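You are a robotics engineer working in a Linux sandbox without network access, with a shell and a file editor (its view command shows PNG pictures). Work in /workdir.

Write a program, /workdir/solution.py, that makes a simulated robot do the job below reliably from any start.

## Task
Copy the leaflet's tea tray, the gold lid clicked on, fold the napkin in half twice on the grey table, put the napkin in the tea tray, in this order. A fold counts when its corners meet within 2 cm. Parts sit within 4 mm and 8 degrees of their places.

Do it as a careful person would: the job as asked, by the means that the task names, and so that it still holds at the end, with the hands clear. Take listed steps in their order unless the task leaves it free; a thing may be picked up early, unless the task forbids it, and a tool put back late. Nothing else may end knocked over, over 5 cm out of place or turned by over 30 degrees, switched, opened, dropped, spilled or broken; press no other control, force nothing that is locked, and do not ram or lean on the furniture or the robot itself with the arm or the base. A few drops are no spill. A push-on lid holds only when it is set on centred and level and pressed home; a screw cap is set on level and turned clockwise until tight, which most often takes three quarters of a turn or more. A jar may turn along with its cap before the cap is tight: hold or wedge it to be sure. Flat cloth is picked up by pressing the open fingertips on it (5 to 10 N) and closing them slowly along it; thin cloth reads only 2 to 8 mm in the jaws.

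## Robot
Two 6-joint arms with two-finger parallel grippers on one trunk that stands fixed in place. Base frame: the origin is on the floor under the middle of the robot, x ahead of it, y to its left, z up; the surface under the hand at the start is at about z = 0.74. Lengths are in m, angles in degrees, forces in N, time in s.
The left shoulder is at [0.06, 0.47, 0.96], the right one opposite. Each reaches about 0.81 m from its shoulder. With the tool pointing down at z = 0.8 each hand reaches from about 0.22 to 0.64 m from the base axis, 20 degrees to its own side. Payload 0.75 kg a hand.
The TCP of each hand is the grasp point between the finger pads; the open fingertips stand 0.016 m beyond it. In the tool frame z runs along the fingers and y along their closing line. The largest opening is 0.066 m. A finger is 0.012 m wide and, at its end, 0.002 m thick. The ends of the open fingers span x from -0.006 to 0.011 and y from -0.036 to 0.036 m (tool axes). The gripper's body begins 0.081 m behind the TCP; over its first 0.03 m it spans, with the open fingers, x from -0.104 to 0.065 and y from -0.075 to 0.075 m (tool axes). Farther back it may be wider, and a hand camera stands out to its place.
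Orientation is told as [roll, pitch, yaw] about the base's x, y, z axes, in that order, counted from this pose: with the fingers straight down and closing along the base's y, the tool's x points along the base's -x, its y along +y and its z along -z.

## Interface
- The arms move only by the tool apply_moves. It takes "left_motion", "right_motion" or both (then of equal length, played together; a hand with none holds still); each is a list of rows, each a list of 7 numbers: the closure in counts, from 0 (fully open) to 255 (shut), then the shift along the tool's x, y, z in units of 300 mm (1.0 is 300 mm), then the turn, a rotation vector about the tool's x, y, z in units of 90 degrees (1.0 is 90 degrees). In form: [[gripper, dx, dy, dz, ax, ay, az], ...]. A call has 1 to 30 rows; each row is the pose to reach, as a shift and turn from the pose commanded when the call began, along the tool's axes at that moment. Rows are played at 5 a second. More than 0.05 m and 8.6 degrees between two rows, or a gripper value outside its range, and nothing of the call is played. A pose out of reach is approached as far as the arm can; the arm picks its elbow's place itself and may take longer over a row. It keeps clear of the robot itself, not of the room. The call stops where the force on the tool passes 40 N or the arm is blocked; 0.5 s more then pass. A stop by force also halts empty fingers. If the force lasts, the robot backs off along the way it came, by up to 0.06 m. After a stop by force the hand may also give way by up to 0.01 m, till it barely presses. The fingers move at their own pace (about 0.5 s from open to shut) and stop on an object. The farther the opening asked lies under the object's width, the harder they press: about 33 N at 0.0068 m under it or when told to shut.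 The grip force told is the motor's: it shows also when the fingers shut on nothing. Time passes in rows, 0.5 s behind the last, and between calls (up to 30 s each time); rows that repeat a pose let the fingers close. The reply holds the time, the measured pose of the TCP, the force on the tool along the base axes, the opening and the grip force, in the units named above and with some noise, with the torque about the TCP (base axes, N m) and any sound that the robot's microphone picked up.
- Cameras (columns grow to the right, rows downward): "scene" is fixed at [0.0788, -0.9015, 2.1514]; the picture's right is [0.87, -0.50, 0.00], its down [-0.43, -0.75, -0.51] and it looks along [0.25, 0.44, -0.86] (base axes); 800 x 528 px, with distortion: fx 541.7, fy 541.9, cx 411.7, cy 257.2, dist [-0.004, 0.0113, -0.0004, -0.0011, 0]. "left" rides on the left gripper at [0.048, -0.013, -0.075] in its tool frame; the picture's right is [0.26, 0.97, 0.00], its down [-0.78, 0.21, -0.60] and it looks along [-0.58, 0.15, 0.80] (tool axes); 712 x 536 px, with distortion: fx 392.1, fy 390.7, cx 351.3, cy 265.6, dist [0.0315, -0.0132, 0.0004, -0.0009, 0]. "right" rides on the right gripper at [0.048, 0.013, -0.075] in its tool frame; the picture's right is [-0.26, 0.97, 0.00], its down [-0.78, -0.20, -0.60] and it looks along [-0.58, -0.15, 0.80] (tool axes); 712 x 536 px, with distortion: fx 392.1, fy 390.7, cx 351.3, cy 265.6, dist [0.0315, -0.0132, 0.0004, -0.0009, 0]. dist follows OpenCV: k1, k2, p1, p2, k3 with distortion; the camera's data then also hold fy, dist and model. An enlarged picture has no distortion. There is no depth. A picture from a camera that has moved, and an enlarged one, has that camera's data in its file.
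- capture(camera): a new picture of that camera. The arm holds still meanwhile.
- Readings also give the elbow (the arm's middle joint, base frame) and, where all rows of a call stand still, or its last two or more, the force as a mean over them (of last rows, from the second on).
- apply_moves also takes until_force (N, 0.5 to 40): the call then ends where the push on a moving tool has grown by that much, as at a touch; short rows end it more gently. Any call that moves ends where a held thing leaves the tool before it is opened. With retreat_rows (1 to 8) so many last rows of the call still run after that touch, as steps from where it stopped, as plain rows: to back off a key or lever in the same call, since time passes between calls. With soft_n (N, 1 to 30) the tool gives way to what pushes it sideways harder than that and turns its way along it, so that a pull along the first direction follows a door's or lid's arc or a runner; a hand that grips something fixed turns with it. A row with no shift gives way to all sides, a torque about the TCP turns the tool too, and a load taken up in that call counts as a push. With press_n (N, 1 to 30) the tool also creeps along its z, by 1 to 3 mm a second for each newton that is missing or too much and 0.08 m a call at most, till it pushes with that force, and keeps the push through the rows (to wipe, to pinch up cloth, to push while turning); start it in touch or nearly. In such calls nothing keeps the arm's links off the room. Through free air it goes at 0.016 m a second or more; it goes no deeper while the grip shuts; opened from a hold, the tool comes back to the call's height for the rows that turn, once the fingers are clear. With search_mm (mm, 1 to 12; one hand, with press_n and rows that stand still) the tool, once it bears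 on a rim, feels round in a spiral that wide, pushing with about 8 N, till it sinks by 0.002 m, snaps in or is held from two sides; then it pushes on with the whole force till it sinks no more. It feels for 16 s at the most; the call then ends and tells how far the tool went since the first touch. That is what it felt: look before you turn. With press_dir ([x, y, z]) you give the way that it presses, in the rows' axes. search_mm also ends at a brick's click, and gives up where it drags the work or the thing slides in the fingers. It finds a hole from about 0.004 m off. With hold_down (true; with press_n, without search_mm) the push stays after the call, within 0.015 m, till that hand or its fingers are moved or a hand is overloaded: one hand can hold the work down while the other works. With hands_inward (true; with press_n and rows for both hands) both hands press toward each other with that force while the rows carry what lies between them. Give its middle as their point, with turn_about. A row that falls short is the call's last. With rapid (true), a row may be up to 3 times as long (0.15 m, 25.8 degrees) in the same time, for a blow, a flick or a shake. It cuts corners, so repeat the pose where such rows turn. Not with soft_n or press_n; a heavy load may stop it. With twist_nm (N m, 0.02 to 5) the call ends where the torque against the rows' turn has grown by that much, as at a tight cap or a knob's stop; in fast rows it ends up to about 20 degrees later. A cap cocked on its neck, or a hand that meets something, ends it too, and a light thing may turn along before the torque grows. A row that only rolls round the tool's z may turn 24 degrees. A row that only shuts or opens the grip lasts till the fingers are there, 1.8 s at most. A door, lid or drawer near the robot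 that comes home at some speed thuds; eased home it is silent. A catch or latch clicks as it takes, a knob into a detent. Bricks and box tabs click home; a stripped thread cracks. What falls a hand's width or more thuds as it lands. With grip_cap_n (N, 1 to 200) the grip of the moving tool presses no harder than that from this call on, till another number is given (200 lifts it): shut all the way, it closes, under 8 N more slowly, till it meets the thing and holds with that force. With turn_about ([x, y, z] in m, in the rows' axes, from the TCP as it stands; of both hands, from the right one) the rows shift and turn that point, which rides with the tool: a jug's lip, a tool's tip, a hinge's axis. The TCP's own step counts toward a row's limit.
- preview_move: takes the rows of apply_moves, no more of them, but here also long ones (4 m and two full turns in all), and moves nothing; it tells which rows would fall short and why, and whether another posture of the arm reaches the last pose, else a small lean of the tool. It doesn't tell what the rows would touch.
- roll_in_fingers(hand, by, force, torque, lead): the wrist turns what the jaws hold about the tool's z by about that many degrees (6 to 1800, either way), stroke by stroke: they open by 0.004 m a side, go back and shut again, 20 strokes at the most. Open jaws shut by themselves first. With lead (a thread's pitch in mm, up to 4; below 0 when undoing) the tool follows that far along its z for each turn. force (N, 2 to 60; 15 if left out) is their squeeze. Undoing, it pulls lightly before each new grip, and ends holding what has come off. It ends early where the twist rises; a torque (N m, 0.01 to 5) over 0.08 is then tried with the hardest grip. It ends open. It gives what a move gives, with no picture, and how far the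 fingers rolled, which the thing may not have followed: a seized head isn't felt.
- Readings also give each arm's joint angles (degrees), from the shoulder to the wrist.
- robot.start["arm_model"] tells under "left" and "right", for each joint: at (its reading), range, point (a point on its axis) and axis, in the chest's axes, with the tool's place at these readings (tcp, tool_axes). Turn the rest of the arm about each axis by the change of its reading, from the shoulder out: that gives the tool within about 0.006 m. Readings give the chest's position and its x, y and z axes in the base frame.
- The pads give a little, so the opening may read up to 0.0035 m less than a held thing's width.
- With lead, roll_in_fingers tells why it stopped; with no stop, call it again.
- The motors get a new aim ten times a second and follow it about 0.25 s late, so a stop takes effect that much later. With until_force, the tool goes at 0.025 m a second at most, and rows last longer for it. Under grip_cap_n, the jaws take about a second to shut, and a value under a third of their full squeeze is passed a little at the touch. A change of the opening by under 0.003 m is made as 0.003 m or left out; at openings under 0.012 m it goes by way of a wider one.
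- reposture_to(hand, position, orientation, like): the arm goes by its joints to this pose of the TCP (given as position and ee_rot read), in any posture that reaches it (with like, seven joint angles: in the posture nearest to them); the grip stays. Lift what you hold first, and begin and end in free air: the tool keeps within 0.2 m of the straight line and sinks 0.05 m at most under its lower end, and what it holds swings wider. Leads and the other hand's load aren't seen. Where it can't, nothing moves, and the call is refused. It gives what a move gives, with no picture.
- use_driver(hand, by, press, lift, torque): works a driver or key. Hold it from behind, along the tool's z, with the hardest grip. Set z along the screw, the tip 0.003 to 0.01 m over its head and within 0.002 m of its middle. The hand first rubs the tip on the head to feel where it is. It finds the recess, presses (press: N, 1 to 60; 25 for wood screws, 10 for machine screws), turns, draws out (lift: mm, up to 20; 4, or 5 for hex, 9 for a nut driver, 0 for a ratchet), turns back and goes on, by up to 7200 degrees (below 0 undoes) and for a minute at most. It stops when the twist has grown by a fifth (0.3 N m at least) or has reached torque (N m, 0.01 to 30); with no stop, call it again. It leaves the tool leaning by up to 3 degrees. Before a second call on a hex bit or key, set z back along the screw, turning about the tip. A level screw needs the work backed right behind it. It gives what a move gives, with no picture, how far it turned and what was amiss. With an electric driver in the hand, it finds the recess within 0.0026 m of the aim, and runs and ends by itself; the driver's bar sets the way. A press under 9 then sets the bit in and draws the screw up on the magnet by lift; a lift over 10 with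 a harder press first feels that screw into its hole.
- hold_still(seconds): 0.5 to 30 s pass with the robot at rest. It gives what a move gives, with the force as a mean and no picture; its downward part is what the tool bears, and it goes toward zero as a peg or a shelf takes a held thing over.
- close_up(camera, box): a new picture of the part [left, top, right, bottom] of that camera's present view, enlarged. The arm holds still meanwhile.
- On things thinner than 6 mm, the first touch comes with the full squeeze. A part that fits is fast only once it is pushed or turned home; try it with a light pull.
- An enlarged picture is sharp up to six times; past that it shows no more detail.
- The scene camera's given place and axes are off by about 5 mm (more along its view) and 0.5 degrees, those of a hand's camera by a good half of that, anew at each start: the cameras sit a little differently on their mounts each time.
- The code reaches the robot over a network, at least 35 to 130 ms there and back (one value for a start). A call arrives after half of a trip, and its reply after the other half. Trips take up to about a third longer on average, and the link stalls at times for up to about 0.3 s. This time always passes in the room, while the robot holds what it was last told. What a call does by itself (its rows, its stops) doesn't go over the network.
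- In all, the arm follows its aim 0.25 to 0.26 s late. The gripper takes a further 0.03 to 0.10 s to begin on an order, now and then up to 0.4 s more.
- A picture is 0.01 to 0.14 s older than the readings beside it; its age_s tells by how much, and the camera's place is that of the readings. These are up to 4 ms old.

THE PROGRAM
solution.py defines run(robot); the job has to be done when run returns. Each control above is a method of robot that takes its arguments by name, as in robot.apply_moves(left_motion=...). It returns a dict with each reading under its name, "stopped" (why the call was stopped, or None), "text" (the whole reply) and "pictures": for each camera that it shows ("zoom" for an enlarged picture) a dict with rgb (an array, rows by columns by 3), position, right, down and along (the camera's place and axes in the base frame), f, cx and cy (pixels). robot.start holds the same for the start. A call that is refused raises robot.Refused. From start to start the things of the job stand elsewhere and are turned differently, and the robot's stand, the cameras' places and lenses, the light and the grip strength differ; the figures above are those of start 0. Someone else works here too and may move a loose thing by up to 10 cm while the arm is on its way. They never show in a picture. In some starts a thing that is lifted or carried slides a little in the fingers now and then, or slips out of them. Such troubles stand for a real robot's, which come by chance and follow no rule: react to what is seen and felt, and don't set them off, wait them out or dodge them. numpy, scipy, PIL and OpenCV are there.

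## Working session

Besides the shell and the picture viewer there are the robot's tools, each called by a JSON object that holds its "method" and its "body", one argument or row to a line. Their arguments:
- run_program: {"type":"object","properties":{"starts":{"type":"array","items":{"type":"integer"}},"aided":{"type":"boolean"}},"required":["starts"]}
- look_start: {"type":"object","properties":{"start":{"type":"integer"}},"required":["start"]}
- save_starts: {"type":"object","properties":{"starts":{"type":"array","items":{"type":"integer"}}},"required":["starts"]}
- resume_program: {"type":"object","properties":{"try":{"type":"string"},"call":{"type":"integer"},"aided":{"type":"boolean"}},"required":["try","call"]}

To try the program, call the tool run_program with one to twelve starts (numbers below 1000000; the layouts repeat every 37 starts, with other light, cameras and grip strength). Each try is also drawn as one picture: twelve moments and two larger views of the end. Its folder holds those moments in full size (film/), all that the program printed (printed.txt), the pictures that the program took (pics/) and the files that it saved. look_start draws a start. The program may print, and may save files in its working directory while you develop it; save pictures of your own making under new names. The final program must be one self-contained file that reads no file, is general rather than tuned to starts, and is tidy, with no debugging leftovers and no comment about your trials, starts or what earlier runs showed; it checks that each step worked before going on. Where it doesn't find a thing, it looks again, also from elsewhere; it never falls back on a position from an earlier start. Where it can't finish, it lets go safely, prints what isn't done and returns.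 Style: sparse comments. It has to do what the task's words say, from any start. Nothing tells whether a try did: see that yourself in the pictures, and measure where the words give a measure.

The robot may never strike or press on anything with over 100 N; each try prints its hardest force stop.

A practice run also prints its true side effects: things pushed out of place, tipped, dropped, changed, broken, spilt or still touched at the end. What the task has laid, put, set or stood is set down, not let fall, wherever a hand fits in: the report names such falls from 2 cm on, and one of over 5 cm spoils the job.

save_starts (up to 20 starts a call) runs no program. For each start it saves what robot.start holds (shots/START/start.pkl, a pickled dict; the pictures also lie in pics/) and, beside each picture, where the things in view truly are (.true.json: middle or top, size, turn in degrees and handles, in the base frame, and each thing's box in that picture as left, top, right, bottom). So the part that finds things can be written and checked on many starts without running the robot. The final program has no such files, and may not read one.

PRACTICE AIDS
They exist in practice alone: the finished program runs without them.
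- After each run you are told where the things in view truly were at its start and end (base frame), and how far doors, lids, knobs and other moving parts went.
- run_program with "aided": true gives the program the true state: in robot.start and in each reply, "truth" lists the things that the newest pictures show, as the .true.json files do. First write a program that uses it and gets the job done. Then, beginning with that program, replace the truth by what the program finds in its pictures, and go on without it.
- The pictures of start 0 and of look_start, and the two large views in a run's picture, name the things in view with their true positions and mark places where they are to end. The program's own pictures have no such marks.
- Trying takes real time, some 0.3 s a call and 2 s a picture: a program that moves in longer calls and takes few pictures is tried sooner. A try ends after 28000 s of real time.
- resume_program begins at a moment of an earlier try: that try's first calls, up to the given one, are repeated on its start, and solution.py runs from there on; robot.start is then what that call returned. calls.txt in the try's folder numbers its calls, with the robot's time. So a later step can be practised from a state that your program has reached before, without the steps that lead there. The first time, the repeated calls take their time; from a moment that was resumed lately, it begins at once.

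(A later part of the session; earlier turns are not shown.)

View /workdir/dev/n023.jpg

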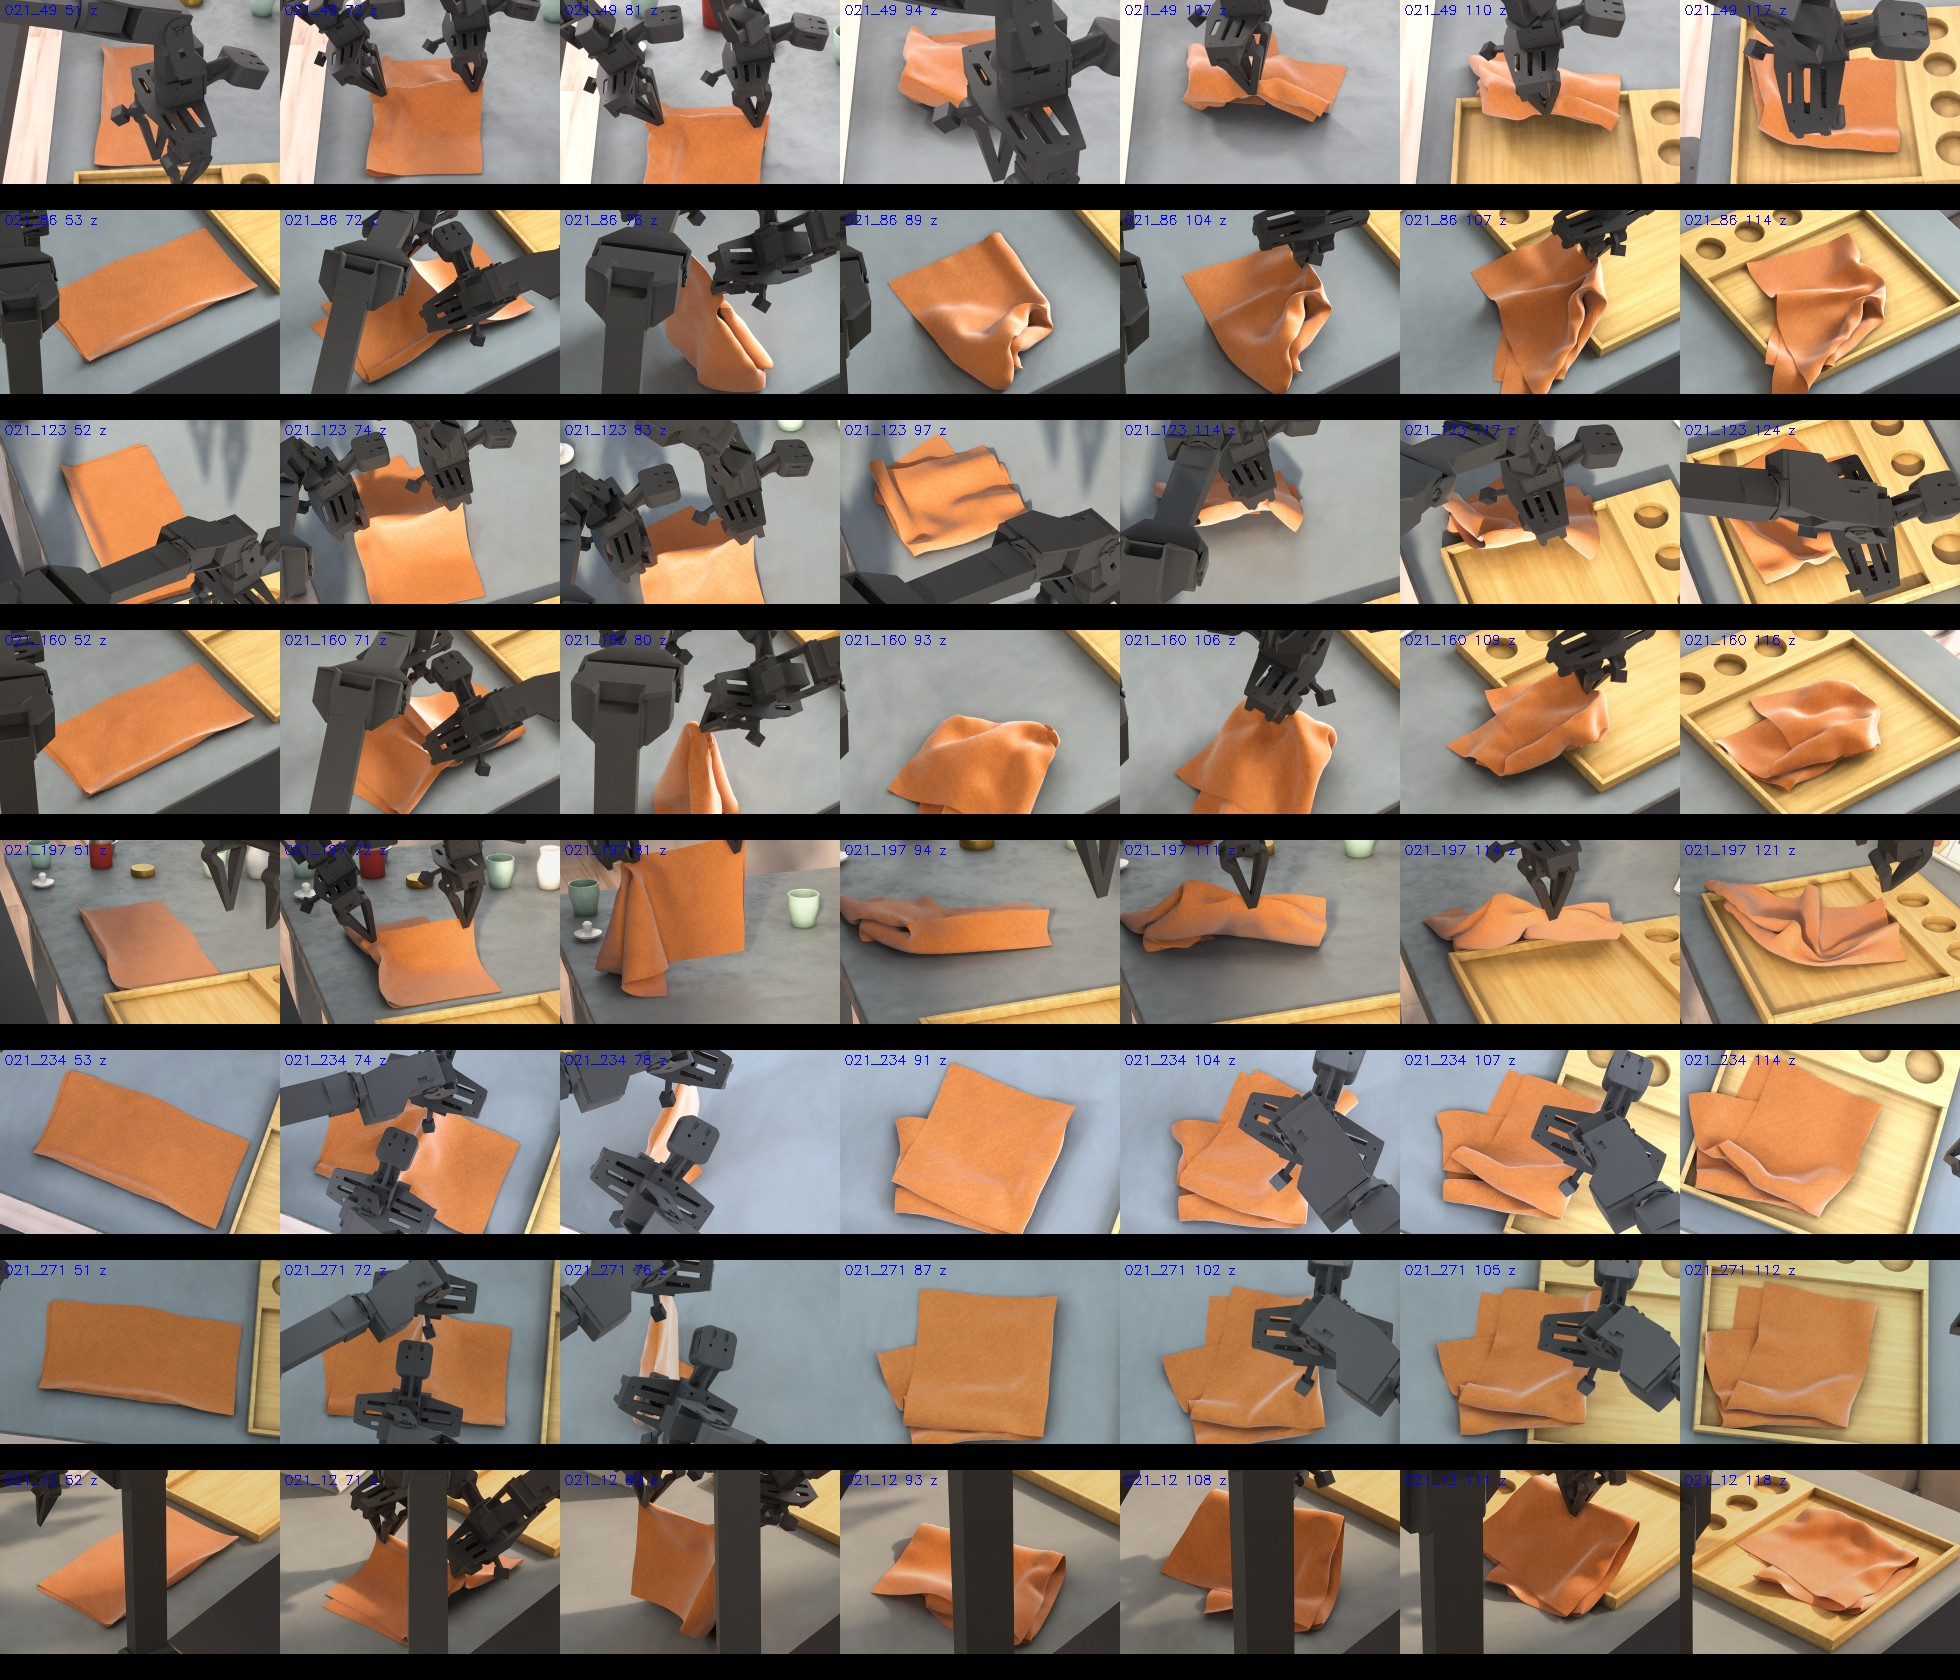

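```bash
cd /workdir && ls . dev src runs | head -150 && cat dev/t_n.py
```

```text
.:
dev
pics
runs
shots
solution.py
src
start0

dev:
base0.py
cl.py
data.py
e1.py
e10.py
e11.py
e12.py
e13.py
e14.py
e2.pkl
e2.py
e3.py
e4.pkl
e4.py
e5.py
e6.pkl
e6.py
e7.py
e8.py
e9.pkl
e9.py
fg.py
fg2.py
fg3.py
fit0.pkl
fit0.py
fr.py
fr2.py
fr3.py
kin.py
lab.py
leaf.py
m.jpg
m1.jpg
m1.py
m2.jpg
m2.py
m3.jpg
mk.sh
mock.py
mont.py
n001.jpg
n002.jpg
n003.jpg
n004.jpg
n005.jpg
n006.jpg
n007.jpg
n008.jpg
n009.jpg
n010.jpg
n011.jpg
n012.jpg
n013.jpg
n014.jpg
n015.jpg
n016.jpg
n017.jpg
n018.jpg
n019.jpg
n020.jpg
n021.jpg
n022.jpg
n023.jpg
ov0.jpg
ov1.jpg
ov2.jpg
ov3.jpg
ov4.jpg
ov5.jpg
ov6.jpg
overview.py
overview.txt
pk.py
prof.py
q.py
rec.py
stats.py
t_cl.py
t_ctl.py
t_data.py
t_e.py
t_fold.py
t_m.py
t_m1.py
t_mid.py
t_n.py
t_pinch.py
t_tray.py
t_u.py
t_z.py
tx.py
util.py
v0.py

runs:
002_start1
004_start1
005_start1
006_start12
006_start3
007_start16
007_start27
008_start1
008_start27
009_start12
009_start15
009_start16
009_start18
009_start2
009_start26
009_start7
009_start9
010_start1
010_start15
010_start2
010_start9
011_start1
011_start15
011_start2
012_start1
012_start15
012_start2
012_start27
013_start12
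013_start23
013_start25
013_start6
014_start12
014_start23
014_start25
014_start6
016_start123
016_start160
016_start197
016_start234
016_start271
016_start49
016_start86
017_start12
HANG=.157
X=np.array([1.,0]); Y=np.array([0,1.])
def st(a,tag,P): LOG(tag,a.side,'off',((tips(a)-P)*1000).round(1),'roll %.1f'%np.degrees(a.pose()[1][2,1]),'op',a.read('opening'),a.read('wrist_force'))
def shut(robot,arms,op,shift=None):
    ws=np.r_[np.linspace(op,.014,10)[1:],0]
    rows={a.side+'_motion':[[float(255*(1-w/.066)),*(np.zeros(3) if shift is None else forward(a.side,a.aim)[1].T@shift*(1-w/op)/.3).tolist(),0,0,0] for w in ws] for a in arms}
    r=arms[0].note(robot.apply_moves(**rows))
    for a in arms:
        a.open_to(0)
        if shift is not None: p,ax=forward(a.side,a.aim); a.aim=inverse(a.side,p+shift,ax)
    if r['stopped']:
        for a in arms: a.guess_aim()
        play({a:[a.aim] for a in arms})
def mpinch(robot,P,AX,op,force,z=CLOTH_Z,shift=None):
    arms=list(P)
    for a in arms: a.open_to(op)
    go(arms,[{a:(at(P[a],z+.03),AX[a]) for a in arms},{a:(at(P[a],z+.009),AX[a]) for a in arms}],.015)
    for a in arms: a.settle(at(P[a],z+.007)-AX[a]@PINCH,AX[a],.0012,2)
    go(arms,[{a:(at(P[a],CLOTH_Z+.002),AX[a]) for a in arms}],.003)
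    aim={a:a.pressing_aim(force) for a in arms}
    play({a:list(np.linspace(a.aim,aim[a],4)[1:])+[aim[a]] for a in arms})
    for a in arms: st(a,'  pressed',at(P[a],CLOTH_Z))
    shut(robot,arms,op,shift)
    for a in arms: st(a,'PINCH',at(P[a],CLOTH_Z))
    arms[0].look(); nap(robot,'  pinched')
    T={a:tips(a)[:2] for a in arms}
    go(arms,[{a:(at(T[a],CLOTH_Z+.02),AX[a]) for a in arms}],.006)
    for a in arms: a.resync()
    return T
def lay(robot,arms,end,AX,back,slack,tilt,tag,floor=.74,H=HANG):
    n=np.cross(at(back,0),UP); L=H+slack
    def pose(s,z,t=0): return {a:tilted(a,at(end[a]+(L-s)*back,floor+z),turn(n*np.radians(t))@AX[a],back) for a in arms}
    go(arms,[pose(0,H+.03),pose(0,H+.014)],.012); arms[0].look(); gaps(robot,tag+' hang'); nap(robot,'  ')
    if tag=='2': zoom_at(robot,at(end[arms[0]]+.15*back+.07*X,.82),.13)
    go(arms,[pose(.03,H-.006),pose(.07,H-.03),pose(.13,H-.085,tilt/2)],.012); arms[0].look(); gaps(robot,tag+' laying')
    go(arms,[pose(L,.014,tilt)],.012)
    for a in arms: a.look(); say(a,'  laid')
    gaps(robot,tag+' laid')
    for a in arms: a.open_to(.018)
    play({a:[a.aim] for a in arms})
    go(arms,[pose(L+.024,.016+.008*tilt/25,tilt),pose(L+.028,.06)],.008)
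    for a in arms: a.open_to(.066); a.resync()
def outline_from(b,arm,points,heading,o=None):
    pts=np.c_[points,[CLOTH_Z]*len(points)]; mid=pts.mean(0); view=arm.view; best=None
    room=cv2.distanceTransform(view.clear.astype(np.uint8),cv2.DIST_L2,3)
    for distance in (.16,.2,.25,.3,.36,.42):
        for sw in range(-120,121,15):
            pose=b.view_pose(arm,mid,distance,sw)
            if not pose: continue
            eye,axes=compose(pose,arm.camera); local=(pts-eye)@axes
            spots=np.clip(local[:,:2]/np.maximum(local[:,2:],.01)*view.f+view.centre,0,np.array(room.shape[::-1])-1).astype(int)
            margin=(room[spots[:,1],spots[:,0]]*norm(local)/view.f).min()
            cost=max(.025-margin,0)*200+(norm(local)/unit(eye-pts)[:,2]).max()*5+abs(arm.bearing(mid)+sw-heading)/150
            if best is None or cost<best[0]: best=cost,pose,distance,sw,margin
    LOG('  view',arm.side,best[2:])
    arm.open_to(.066); b.travel(arm,best[1]); arm.resync(); o=o or Outline(b); o.add(arm.look()); return o
def refine(o,cs,mid):
    out=[]
    for c in cs:
        near=o.rim[norm(o.rim-c)<.04]; f=near[np.argmax(near@(c-mid))] if len(near) else None
        if f is not None and len(o.unseen) and np.any(norm(o.unseen-f)<.008): f=None
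        LOG('  corner',None if f is None else ((f-c)*1000).round()); out.append(c if f is None else f)
    return np.array(out)
# force, opening 2, regrip, slack 2, transfer depth, transfer lift
VARIANT={49:(7,.054,1,.03,.022,.05),86:(7,.054,0,.03,.032,.05),123:(7,.058,1,.03,.032,.07),160:(10,.054,1,.045,.042,.05),
 197:(5,.054,1,.045,.022,.07),234:(10,.058,0,.03,.042,.07),271:(5,.054,0,.045,.032,.06),12:(7,.062,1,.03,.032,.06)}
def main(robot):
    b=prepare(robot); N=Napkin(b); R,L=b.right,b.left
    force,op2,regrip,slack,depth,lift=VARIANT[which12(robot)]
    c=N.survey([(.45,.1),(.45,-.1)]).corners(); LOG('corners',(c*1000).round().tolist()); nap(robot,'truth')
    u=unit(c[1]+c[2]-c[0]-c[3]); v=np.array([-u[1],u[0]]); hd=np.degrees(np.arctan2(u[1],u[0]))
    arms=[R,L]; S={R:1,L:-1}; C={R:c[:2],L:c[2:]}; P={}
    AX={a:hand_axes(hd+S[a]*90,14) for a in arms}
    b.park(L); b.park(R)
    for a in arms: P[a]=refine(outline_from(b,a,C[a],hd+S[a]*90),C[a],c.mean(0)).mean(0)+S[a]*.015*v
    T=mpinch(robot,P,AX,.053,force); half=norm(T[L]-T[R])/2; y0=.07; xe=.325
    go(arms,[{a:tilted(a,at(T[a],.74+HANG+.03),AX[a],X) for a in arms}],.012)
    lay(robot,arms,{a:np.array([xe,y0-S[a]*half]) for a in arms},{a:hand_axes(S[a]*90,14) for a in arms},X,.035,8,'1')
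    b.park(R); b.park(L); mid=np.array([xe+.07,y0]); zoom_at(robot,at(mid,.75),.16); gaps(robot,'FOLD 1'); nap(robot,'  ')
    o=outline_from(b,R,mid+box_corners((-.086,-.172),(.086,-.02)),30); b.park(R); outline_from(b,L,mid+box_corners((-.086,-.02),(.086,.172)),0,o)
    c=o.corners(); LOG('corners',(c*1000).round().tolist(),'unseen',len(o.unseen))
    v=unit(c[2]+c[3]-c[0]-c[1]); u=np.array([v[1],-v[0]]); hd=np.degrees(np.arctan2(u[1],u[0]))
    m=(c[1]+c[2])/2; band=(o.rim[abs((o.rim-m)@v)<.03]-m)@u; far=np.median(band[band>-.08]); near=np.median(band[band<-.08]); LOG('  edges',far,near)
    P={R:m+u*(near+.012),L:m+u*(far-.018)}
    if norm(P[R]-mid)>.12 or norm(P[R]-P[L])<.115: return
    lean={R:30,L:10}; AX={a:hand_axes(hd,lean[a]) for a in arms}
    for a in (L,R): b.travel(a,(at(P[a],.80)-AX[a]@PINCH,AX[a])); a.resync()
    T=mpinch(robot,P,AX,op2,force,CLOTH_Z+.008); half=norm(T[L]-T[R])/2; mid=(T[L]+T[R])/2; dz=0
    go(arms,[{a:(at(T[a],.785),AX[a]) for a in arms}],.012)
    for a in arms: a.look(); say(a,'  half')
    zoom_at(robot,at(mid,.78),.14); gaps(robot,'2 half')
    if regrip:
        L.set_opening(.05); go([L],[{L:(at(T[L],.752),AX[L])}],.008); L.look(); shut(robot,[L],.05); L.look(); say(L,'  regripped'); gaps(robot,'2 regripped')
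    go(arms,[{a:tilted(a,at(T[a]+.02*Y,.74+HANG+.03),AX[a],Y) for a in arms}],.012)
    lay(robot,arms,{a:np.array([mid[0]-S[a]*half,-.015]) for a in arms},{R:hand_axes(0,30),L:hand_axes(0,18)},Y,slack,0,'2')
    go(arms,[{a:(tips(a)+[0,-S[a]*.05,.03],a.pose()[1]) for a in arms}],.02)
    b.park(R); b.park(L); mid=np.array([mid[0],.055]); zoom_at(robot,at(mid,.75),.11); gaps(robot,'FOLD 2'); nap(robot,'  ')
    transfer(robot,b,mid,depth,lift)
def transfer(robot,b,mid,depth,lift):
    R=b.right
    o=outline_from(b,R,mid+box_corners((-.1,-.1),(.1,.1)),60); c=o.corners(); LOG('corners',(c*1000).round().tolist(),'unseen',len(o.unseen))
    u=unit(c[1]-c[0]); v=np.array([-u[1],u[0]]); hd=np.degrees(np.arctan2(u[1],u[0])); E=(c[0]+c[1])/2
    band=(o.rim[abs((o.rim-E)@u)<.02]-E)@v; E=E+v*np.median(band[band<.08]); op=depth+.014
    P=E+(depth-op/2)*v; ax=hand_axes(hd,10); b.travel(R,(at(P,.80)-ax@PINCH,ax)); R.resync(); R.look()
    T=mpinch(robot,{R:P},{R:ax},op,6,CLOTH_Z+.012,at(v*op/2,0))[R]
    go([R],[{R:(at(T-.01*v,.74+lift),ax)}],.012); R.look(); say(R,'  half'); zoom_at(robot,at(mid,.76),.11); gaps(robot,'3 half')
    basin=b.tray.place[:2]-.043*X; rim=b.tray.place[1]+.15; ax=hand_axes(0,10); end=basin-Y*(.086-depth); roll=lambda t:turn(np.radians([t,0,0]))@ax
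    go([R],[{R:(np.array([basin[0],min(rim+.03,T[1]-.05),.74+lift]),ax)},{R:(np.array([basin[0],rim-.06,.745+lift]),ax)}],.01); R.look(); zoom_at(robot,np.array([basin[0],rim,.76]),.12); gaps(robot,'3 rim')
    go([R],[{R:(at(end+.04*Y,.746+lift*.8),roll(10))},{R:(at(end,.76),roll(30))}],.01); R.look(); gaps(robot,'3 laid')
    R.set_opening(.018); go([R],[{R:(at(end-depth*Y,.77),roll(30))},{R:(at(end-(depth+.01)*Y,.82),roll(20))}],.008)
    R.open_to(.066); R.move((R.pose()[0]+[0,-.05,.1],R.pose()[1])); R.look(); zoom_at(robot,at(basin,.75),.12); gaps(robot,'END'); nap(robot,'  ')
```

```bash
cd /workdir && cat src/a_kin.py src/c_arm.py
```

```text
import cv2
import numpy as np
from scipy.optimize import least_squares
from scipy.spatial.transform import Rotation

UP = np.array([0.0, 0.0, 1.0])
DOWN_AXES = np.diag([-1.0, 1.0, -1.0])
SHOULDER = {"left": np.array([0.06, 0.47, 0.96]), "right": np.array([0.06, -0.47, 0.96])}
UPPER_ARM, FOREARM, HAND = np.array([0.0595, 0.0, 0.3]), 0.3, 0.2
JOINT_LOW = np.radians([-170, -100, 14, -170, 8, -170])
JOINT_HIGH = np.radians([170, 68, 172, 170, 122, 170])
REACH, FULL_OPENING = 0.598, 0.066
BIAS_SPREAD = 0.03
STIFFNESS = np.array([216.0, 216, 216, 72, 72, 72])
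PINCH = np.array([0.0035, 0.0, 0.015])


class Trouble(Exception):
    """A step did not work."""


def norm(v):
    return np.linalg.norm(v, axis=-1)


def unit(v):
    return v / (norm(v)[..., None] + 1e-12)


def at(xy, z):
    return np.array([xy[0], xy[1], z])


def cross(a, b):
    return a[..., 0] * b[..., 1] - a[..., 1] * b[..., 0]


def compose(outer, inner):
    return outer[0] + outer[1] @ inner[0], outer[1] @ inner[1]


def relative(frame, pose):
    return frame[1].T @ (pose[0] - frame[0]), frame[1].T @ pose[1]


def swing(a, b):
    """The shortest turn that takes direction a to b."""
    normal = np.cross(a, b)
    return turn(unit(normal if norm(normal) > 1e-9 else np.array([1.0, 0, 0])) * np.arctan2(norm(normal), a @ b))


def axes_about(axis):
    return swing(UP, axis)


def turn(vector):
    return cv2.Rodrigues(np.asarray(vector, float))[0]


def turn_vector(matrix):
    return Rotation.from_matrix(matrix).as_rotvec()


def about_y(a):
    return turn([0, a, 0])


def about_z(a):
    return turn([0, 0, a])


def hand_axes(heading, lean=0.0, spin=0.0):
    """Tool axes with the fingers leaning from straight down toward the heading (degrees)."""
    a, b, c = np.radians([heading, lean, spin])
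    return about_z(a) @ about_y(-b) @ about_z(c) @ DOWN_AXES


def forward(side, q):
    upper = about_z(q[0]) @ about_y(q[1])
    fore = upper @ about_y(q[2])
    axes = fore @ about_z(q[3]) @ about_y(q[4]) @ about_z(q[5])
    return SHOULDER[side] + upper @ UPPER_ARM + FOREARM * fore[:, 2] + HAND * axes[:, 2], axes


def joint_axes(side, q):
    """A point on each joint's axis, and the axes."""
    frames = [about_z(q[0])]
    for about, angle in zip((about_y, about_y, about_z, about_y, about_z), q[1:]):
        frames.append(frames[-1] @ about(angle))
    elbow = SHOULDER[side] + frames[1] @ UPPER_ARM
    wrist = elbow + FOREARM * frames[2][:, 2]
    return np.array([SHOULDER[side]] * 2 + [elbow] * 2 + [wrist] * 2), np.array([f[:, i] for f, i in zip(frames, (2, 1, 1, 2, 1, 2))])


def inverse(side, place, axes):
    wrist = place - HAND * axes[:, 2] - SHOULDER[side]
    span, upper, crook = norm(wrist), norm(UPPER_ARM), np.arctan2(UPPER_ARM[0], UPPER_ARM[2])
    rise = np.arccos(np.clip((upper ** 2 + span ** 2 - FOREARM ** 2) / (2 * upper * span), -1, 1))
    bend = np.arccos(np.clip((span ** 2 - upper ** 2 - FOREARM ** 2) / (2 * upper * FOREARM), -1, 1))
    q = [np.arctan2(wrist[1], wrist[0]), np.arctan2(norm(wrist[:2]), wrist[2]) - rise - crook, bend + crook]
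    m = (about_z(q[0]) @ about_y(q[1] + q[2])).T @ axes
    return np.array(q + [np.arctan2(m[1, 2], m[0, 2]), np.arccos(np.clip(m[2, 2], -1, 1)), np.arctan2(m[2, 1], -m[2, 0])])


def joint_slack(q):
    """How far each joint's aim lies from the joint under gravity, and the half width of its friction band."""
    upper, fore, hand = np.sin([q[1] + 0.196, q[1] + q[2], q[1] + q[2] + q[4]])
    shoulder = 0.92 * upper + 0.6 * fore + 0.14 * hand
    sag = [0, -shoulder, -0.6 * fore - 0.1 * hand, 0, -0.4 * hand, 0]
    band = [0.26, 0.1 + 0.57 * abs(shoulder), 0.52, 0.2, 0.2, 0.35]
    return np.radians(sag), np.radians(band)


def hand_points(opening):
    """Points on the outside of the fingers, the camera and the gripper's body, in the tool frame."""
    points = []
    for s in (0, 0.006, 0.012, 0.02, 0.03, 0.04, 0.052, 0.065, 0.08):
        for x in np.linspace(-0.0012 - 0.36 * s, 0.0086 + 0.205 * s, 3):
            points += [(x, side * (opening / 2 + y), 0.015 - s) for side in (1, -1) for y in (0.1 * s, 0.0023 + 0.42 * s)]
    points += [(x, y, -0.07) for x in (0.035, 0.05, 0.065) for y in (-0.03, -0.01, 0.01, 0.03)]
    points += [(x, y, -0.081) for x in np.linspace(-0.104, 0.03, 7) for y in np.linspace(-0.075, 0.075, 7)]
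    points += [(0.065, y, z) for y in np.linspace(-0.06, 0.06, 5) for z in (-0.081, -0.11, -0.14)]
    return np.array(points)


def body_points(kind):
    a, z = (g.ravel() for g in np.meshgrid(np.linspace(0, 2 * np.pi, 12, endpoint=False), np.linspace(0, kind.height, 4)))
    return np.c_[kind.radius * np.cos(a), kind.radius * np.sin(a), z]


class Arm:
    """One arm, moved in calibrated coordinates, with its joints' sag and friction fed forward."""

    STILL = np.radians([0.025, 0.025, 0.035, 0.08, 0.08, 0.25])

    def __init__(self, robot, readings, side):
        self.robot, self.readings, self.side = robot, readings, side
        self.shoulder, self.outward = SHOULDER[side], 1 if side == "left" else -1
        s = self.outward
        sight = np.array([[0.256 * s, 0.967, 0], [-0.7755, 0.205 * s, -0.597], [-0.577, 0.153 * s, 0.802]]).T
        self.camera = np.array([0.048, -0.013 * s, -0.075]), turn(turn_vector(sight))
        self.bias = np.zeros(6)
        self.greys, self.grey = [], np.array([145.0, 150.0, 150.0])
        self.grip, self.held = 0.0, None
        self.aim, self.synced = None, False
        self.guess_aim()

    def read(self, name):
        return self.readings[f"{self.side}_{name}"]

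    def joints(self):
        axes = Rotation.from_euler("xyz", self.read("ee_rot"), degrees=True).as_matrix() @ DOWN_AXES
        return inverse(self.side, np.array(self.read("position")), axes)

    def pose(self):
        return forward(self.side, self.joints() + self.bias)

    def bearing(self, place):
        return np.degrees(np.arctan2(place[1] - self.shoulder[1], place[0] - self.shoulder[0]))

    def span(self, place, axes):
        return norm(place - HAND * axes[:, 2] - self.shoulder)

    def reaches(self, place, axes, margin=0.0):
        if self.span(place, axes) > REACH - margin:
            return False
        q = inverse(self.side, place, axes)
        return bool(np.all(q > JOINT_LOW + 8 * margin) and np.all(q < JOINT_HIGH - 8 * margin))

    def drawn_in(self, place, axes):
        """The pose, pulled toward the shoulder if it is out of reach."""
        wrist = place - HAND * axes[:, 2] - self.shoulder
        room = np.sqrt(max((REACH - 0.001) ** 2 - wrist[2] ** 2, 0))
        return place - at(unit(wrist[:2]), 0) * max(norm(wrist[:2]) - room, 0), axes

    def note(self, reply):
        if "out of reach" in reply["text"]:
            reply["stopped"] = reply["stopped"] or "a pose was out of reach"
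        self.readings.update(reply)
        return reply

    def look(self):
        view = View(self.robot.capture(camera=self.side)["pictures"][self.side], self)
        view.note_grey()
        return view

    def guess_aim(self):
        q = self.joints()
        self.aim, self.synced = q + joint_slack(q)[0], False

    def resync(self):
        """Makes the commanded pose known again; only in free air."""
        if self.synced:
            return
        self.guess_aim()
        place, axes = forward(self.side, self.aim)
        angles = Rotation.from_matrix(axes @ DOWN_AXES).as_euler("xyz", degrees=True)
        try:
            self.note(self.robot.reposture_to(hand=self.side, position=place.tolist(), orientation=angles.tolist(),
                                              like=self.read("joint angles")))
            self.synced = True
        except self.robot.Refused:
            pass

    def line(self, stops, step=0.036, start=None):
        """Poses along straight lines through the stops, one a row, slowing down at each stop."""
        place, axes = start or self.pose()
        poses = []
        for i, (goal, goal_axes) in enumerate(stops):
            rotation = turn_vector(goal_axes @ axes.T)
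            count = int(np.ceil(max(norm(goal - place) / step, np.degrees(norm(rotation)) / 6.5) + 1e-6))
            shares = np.arange(1, count + 1) / count
            if norm(goal - place) / count > (0.004 if i == len(stops) - 1 else 0.016):
                shares = np.r_[0.35 / count, shares[:-1], 1 - 0.4 / count, 1 - 0.1 / count, 1]
            poses += [self.drawn_in(place + s * (goal - place), turn(s * rotation) @ axes) for s in shares]
            place, axes = goal, goal_axes
        return poses

    def aims_for(self, poses, trim=False):
        q = self.joints()
        sag, band = joint_slack(q)
        lead = self.aim - q - sag
        excess = (lead - np.clip(lead, -band, band)) * trim
        aims, anchor, lead = [], q, np.zeros(6)
        for place, axes in poses:
            goal = inverse(self.side, place, axes) - self.bias
            moving = abs(goal - anchor) > self.STILL
            lead = np.where(moving, np.sign(goal - anchor), lead)
            anchor = np.where(moving, goal, anchor)
            sag, band = joint_slack(goal)
            aims.append(goal + sag + band * lead + excess * (excess * lead > 0))
        return aims

    def row_for(self, aim):
        shift, axes = relative(forward(self.side, self.aim), forward(self.side, aim))
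        return [self.grip, *(shift / 0.3).tolist(), *(turn_vector(axes) / (np.pi / 2)).tolist()]

    def move(self, *stops, step=0.036, **options):
        return play({self: self.aims_for(self.line(stops, step))}, **options)

    def settle(self, place, axes, within=0.0007, tries=4):
        for _ in range(tries):
            if norm(self.pose()[0] - place) < within and norm(turn_vector(axes @ self.pose()[1].T)) < 0.012:
                break
            play({self: self.aims_for(self.line([(place, axes)], 0.012), trim=True)})

    def pressing_aim(self, force):
        """The aim at which the fingertips press straight down from where they are, driven by the shoulder alone."""
        q = self.joints()
        points, pivots = joint_axes(self.side, q + self.bias)
        sag, band = joint_slack(q)
        return q + sag - force * np.cross(pivots, self.tips() - points)[:, 2] / STIFFNESS + band * [0, 1, 0, 0, 0, 0]

    def tips(self):
        place, axes = self.pose()
        return place + axes @ PINCH

    def relax(self):
        """Stops pressing on whatever the hand touches."""
        q = self.joints()
        return play({self: [q + joint_slack(q)[0]]})

    def open_to(self, opening):
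        self.grip = float(np.clip(255 * (1 - opening / FULL_OPENING), 0, 255))

    def set_opening(self, opening, **options):
        self.open_to(opening)
        return play({self: [self.aim]}, **options)

    def feel(self, rows, **options):
        """Plays rows under force control, after which the commanded pose is no longer known."""
        reply = self.note(self.robot.apply_moves(**{f"{self.side}_motion": rows}, **options))
        self.guess_aim()
        return reply


def play(plans, **options):
    """Plays joint aims, a row each, for one arm or both."""
    arms = list(plans)
    steps = [np.array([arm.aim for arm in arms])]
    for i in range(max(len(aims) for aims in plans.values())):
        last, aims = steps[-1], np.array([plans[arm][min(i, len(plans[arm]) - 1)] for arm in arms])
        for count in range(1 + int(abs(aims - last).max() / 0.3), 99):
            between = np.linspace(last, aims, count + 1)
            changes = [relative(forward(arm.side, a[k]), forward(arm.side, b[k])) for k, arm in enumerate(arms) for a, b in zip(between, between[1:])]
            if all(norm(shift) < 0.047 and norm(turn_vector(axes)) < 0.14 for shift, axes in changes):
                break
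        steps += list(between[1:])
    for begin in range(1, len(steps), 30):
        part = steps[begin:begin + 30]
        rows = {f"{arm.side}_motion": [arm.row_for(aims[i]) for aims in part] for i, arm in enumerate(arms)}
        reply = arms[0].note(arms[0].robot.apply_moves(**rows, **options))
        for arm, aim in zip(arms, part[-1]):
            arm.aim = aim
            if reply["stopped"]:
                arm.guess_aim()
        if reply["stopped"]:
            break
    return reply
```

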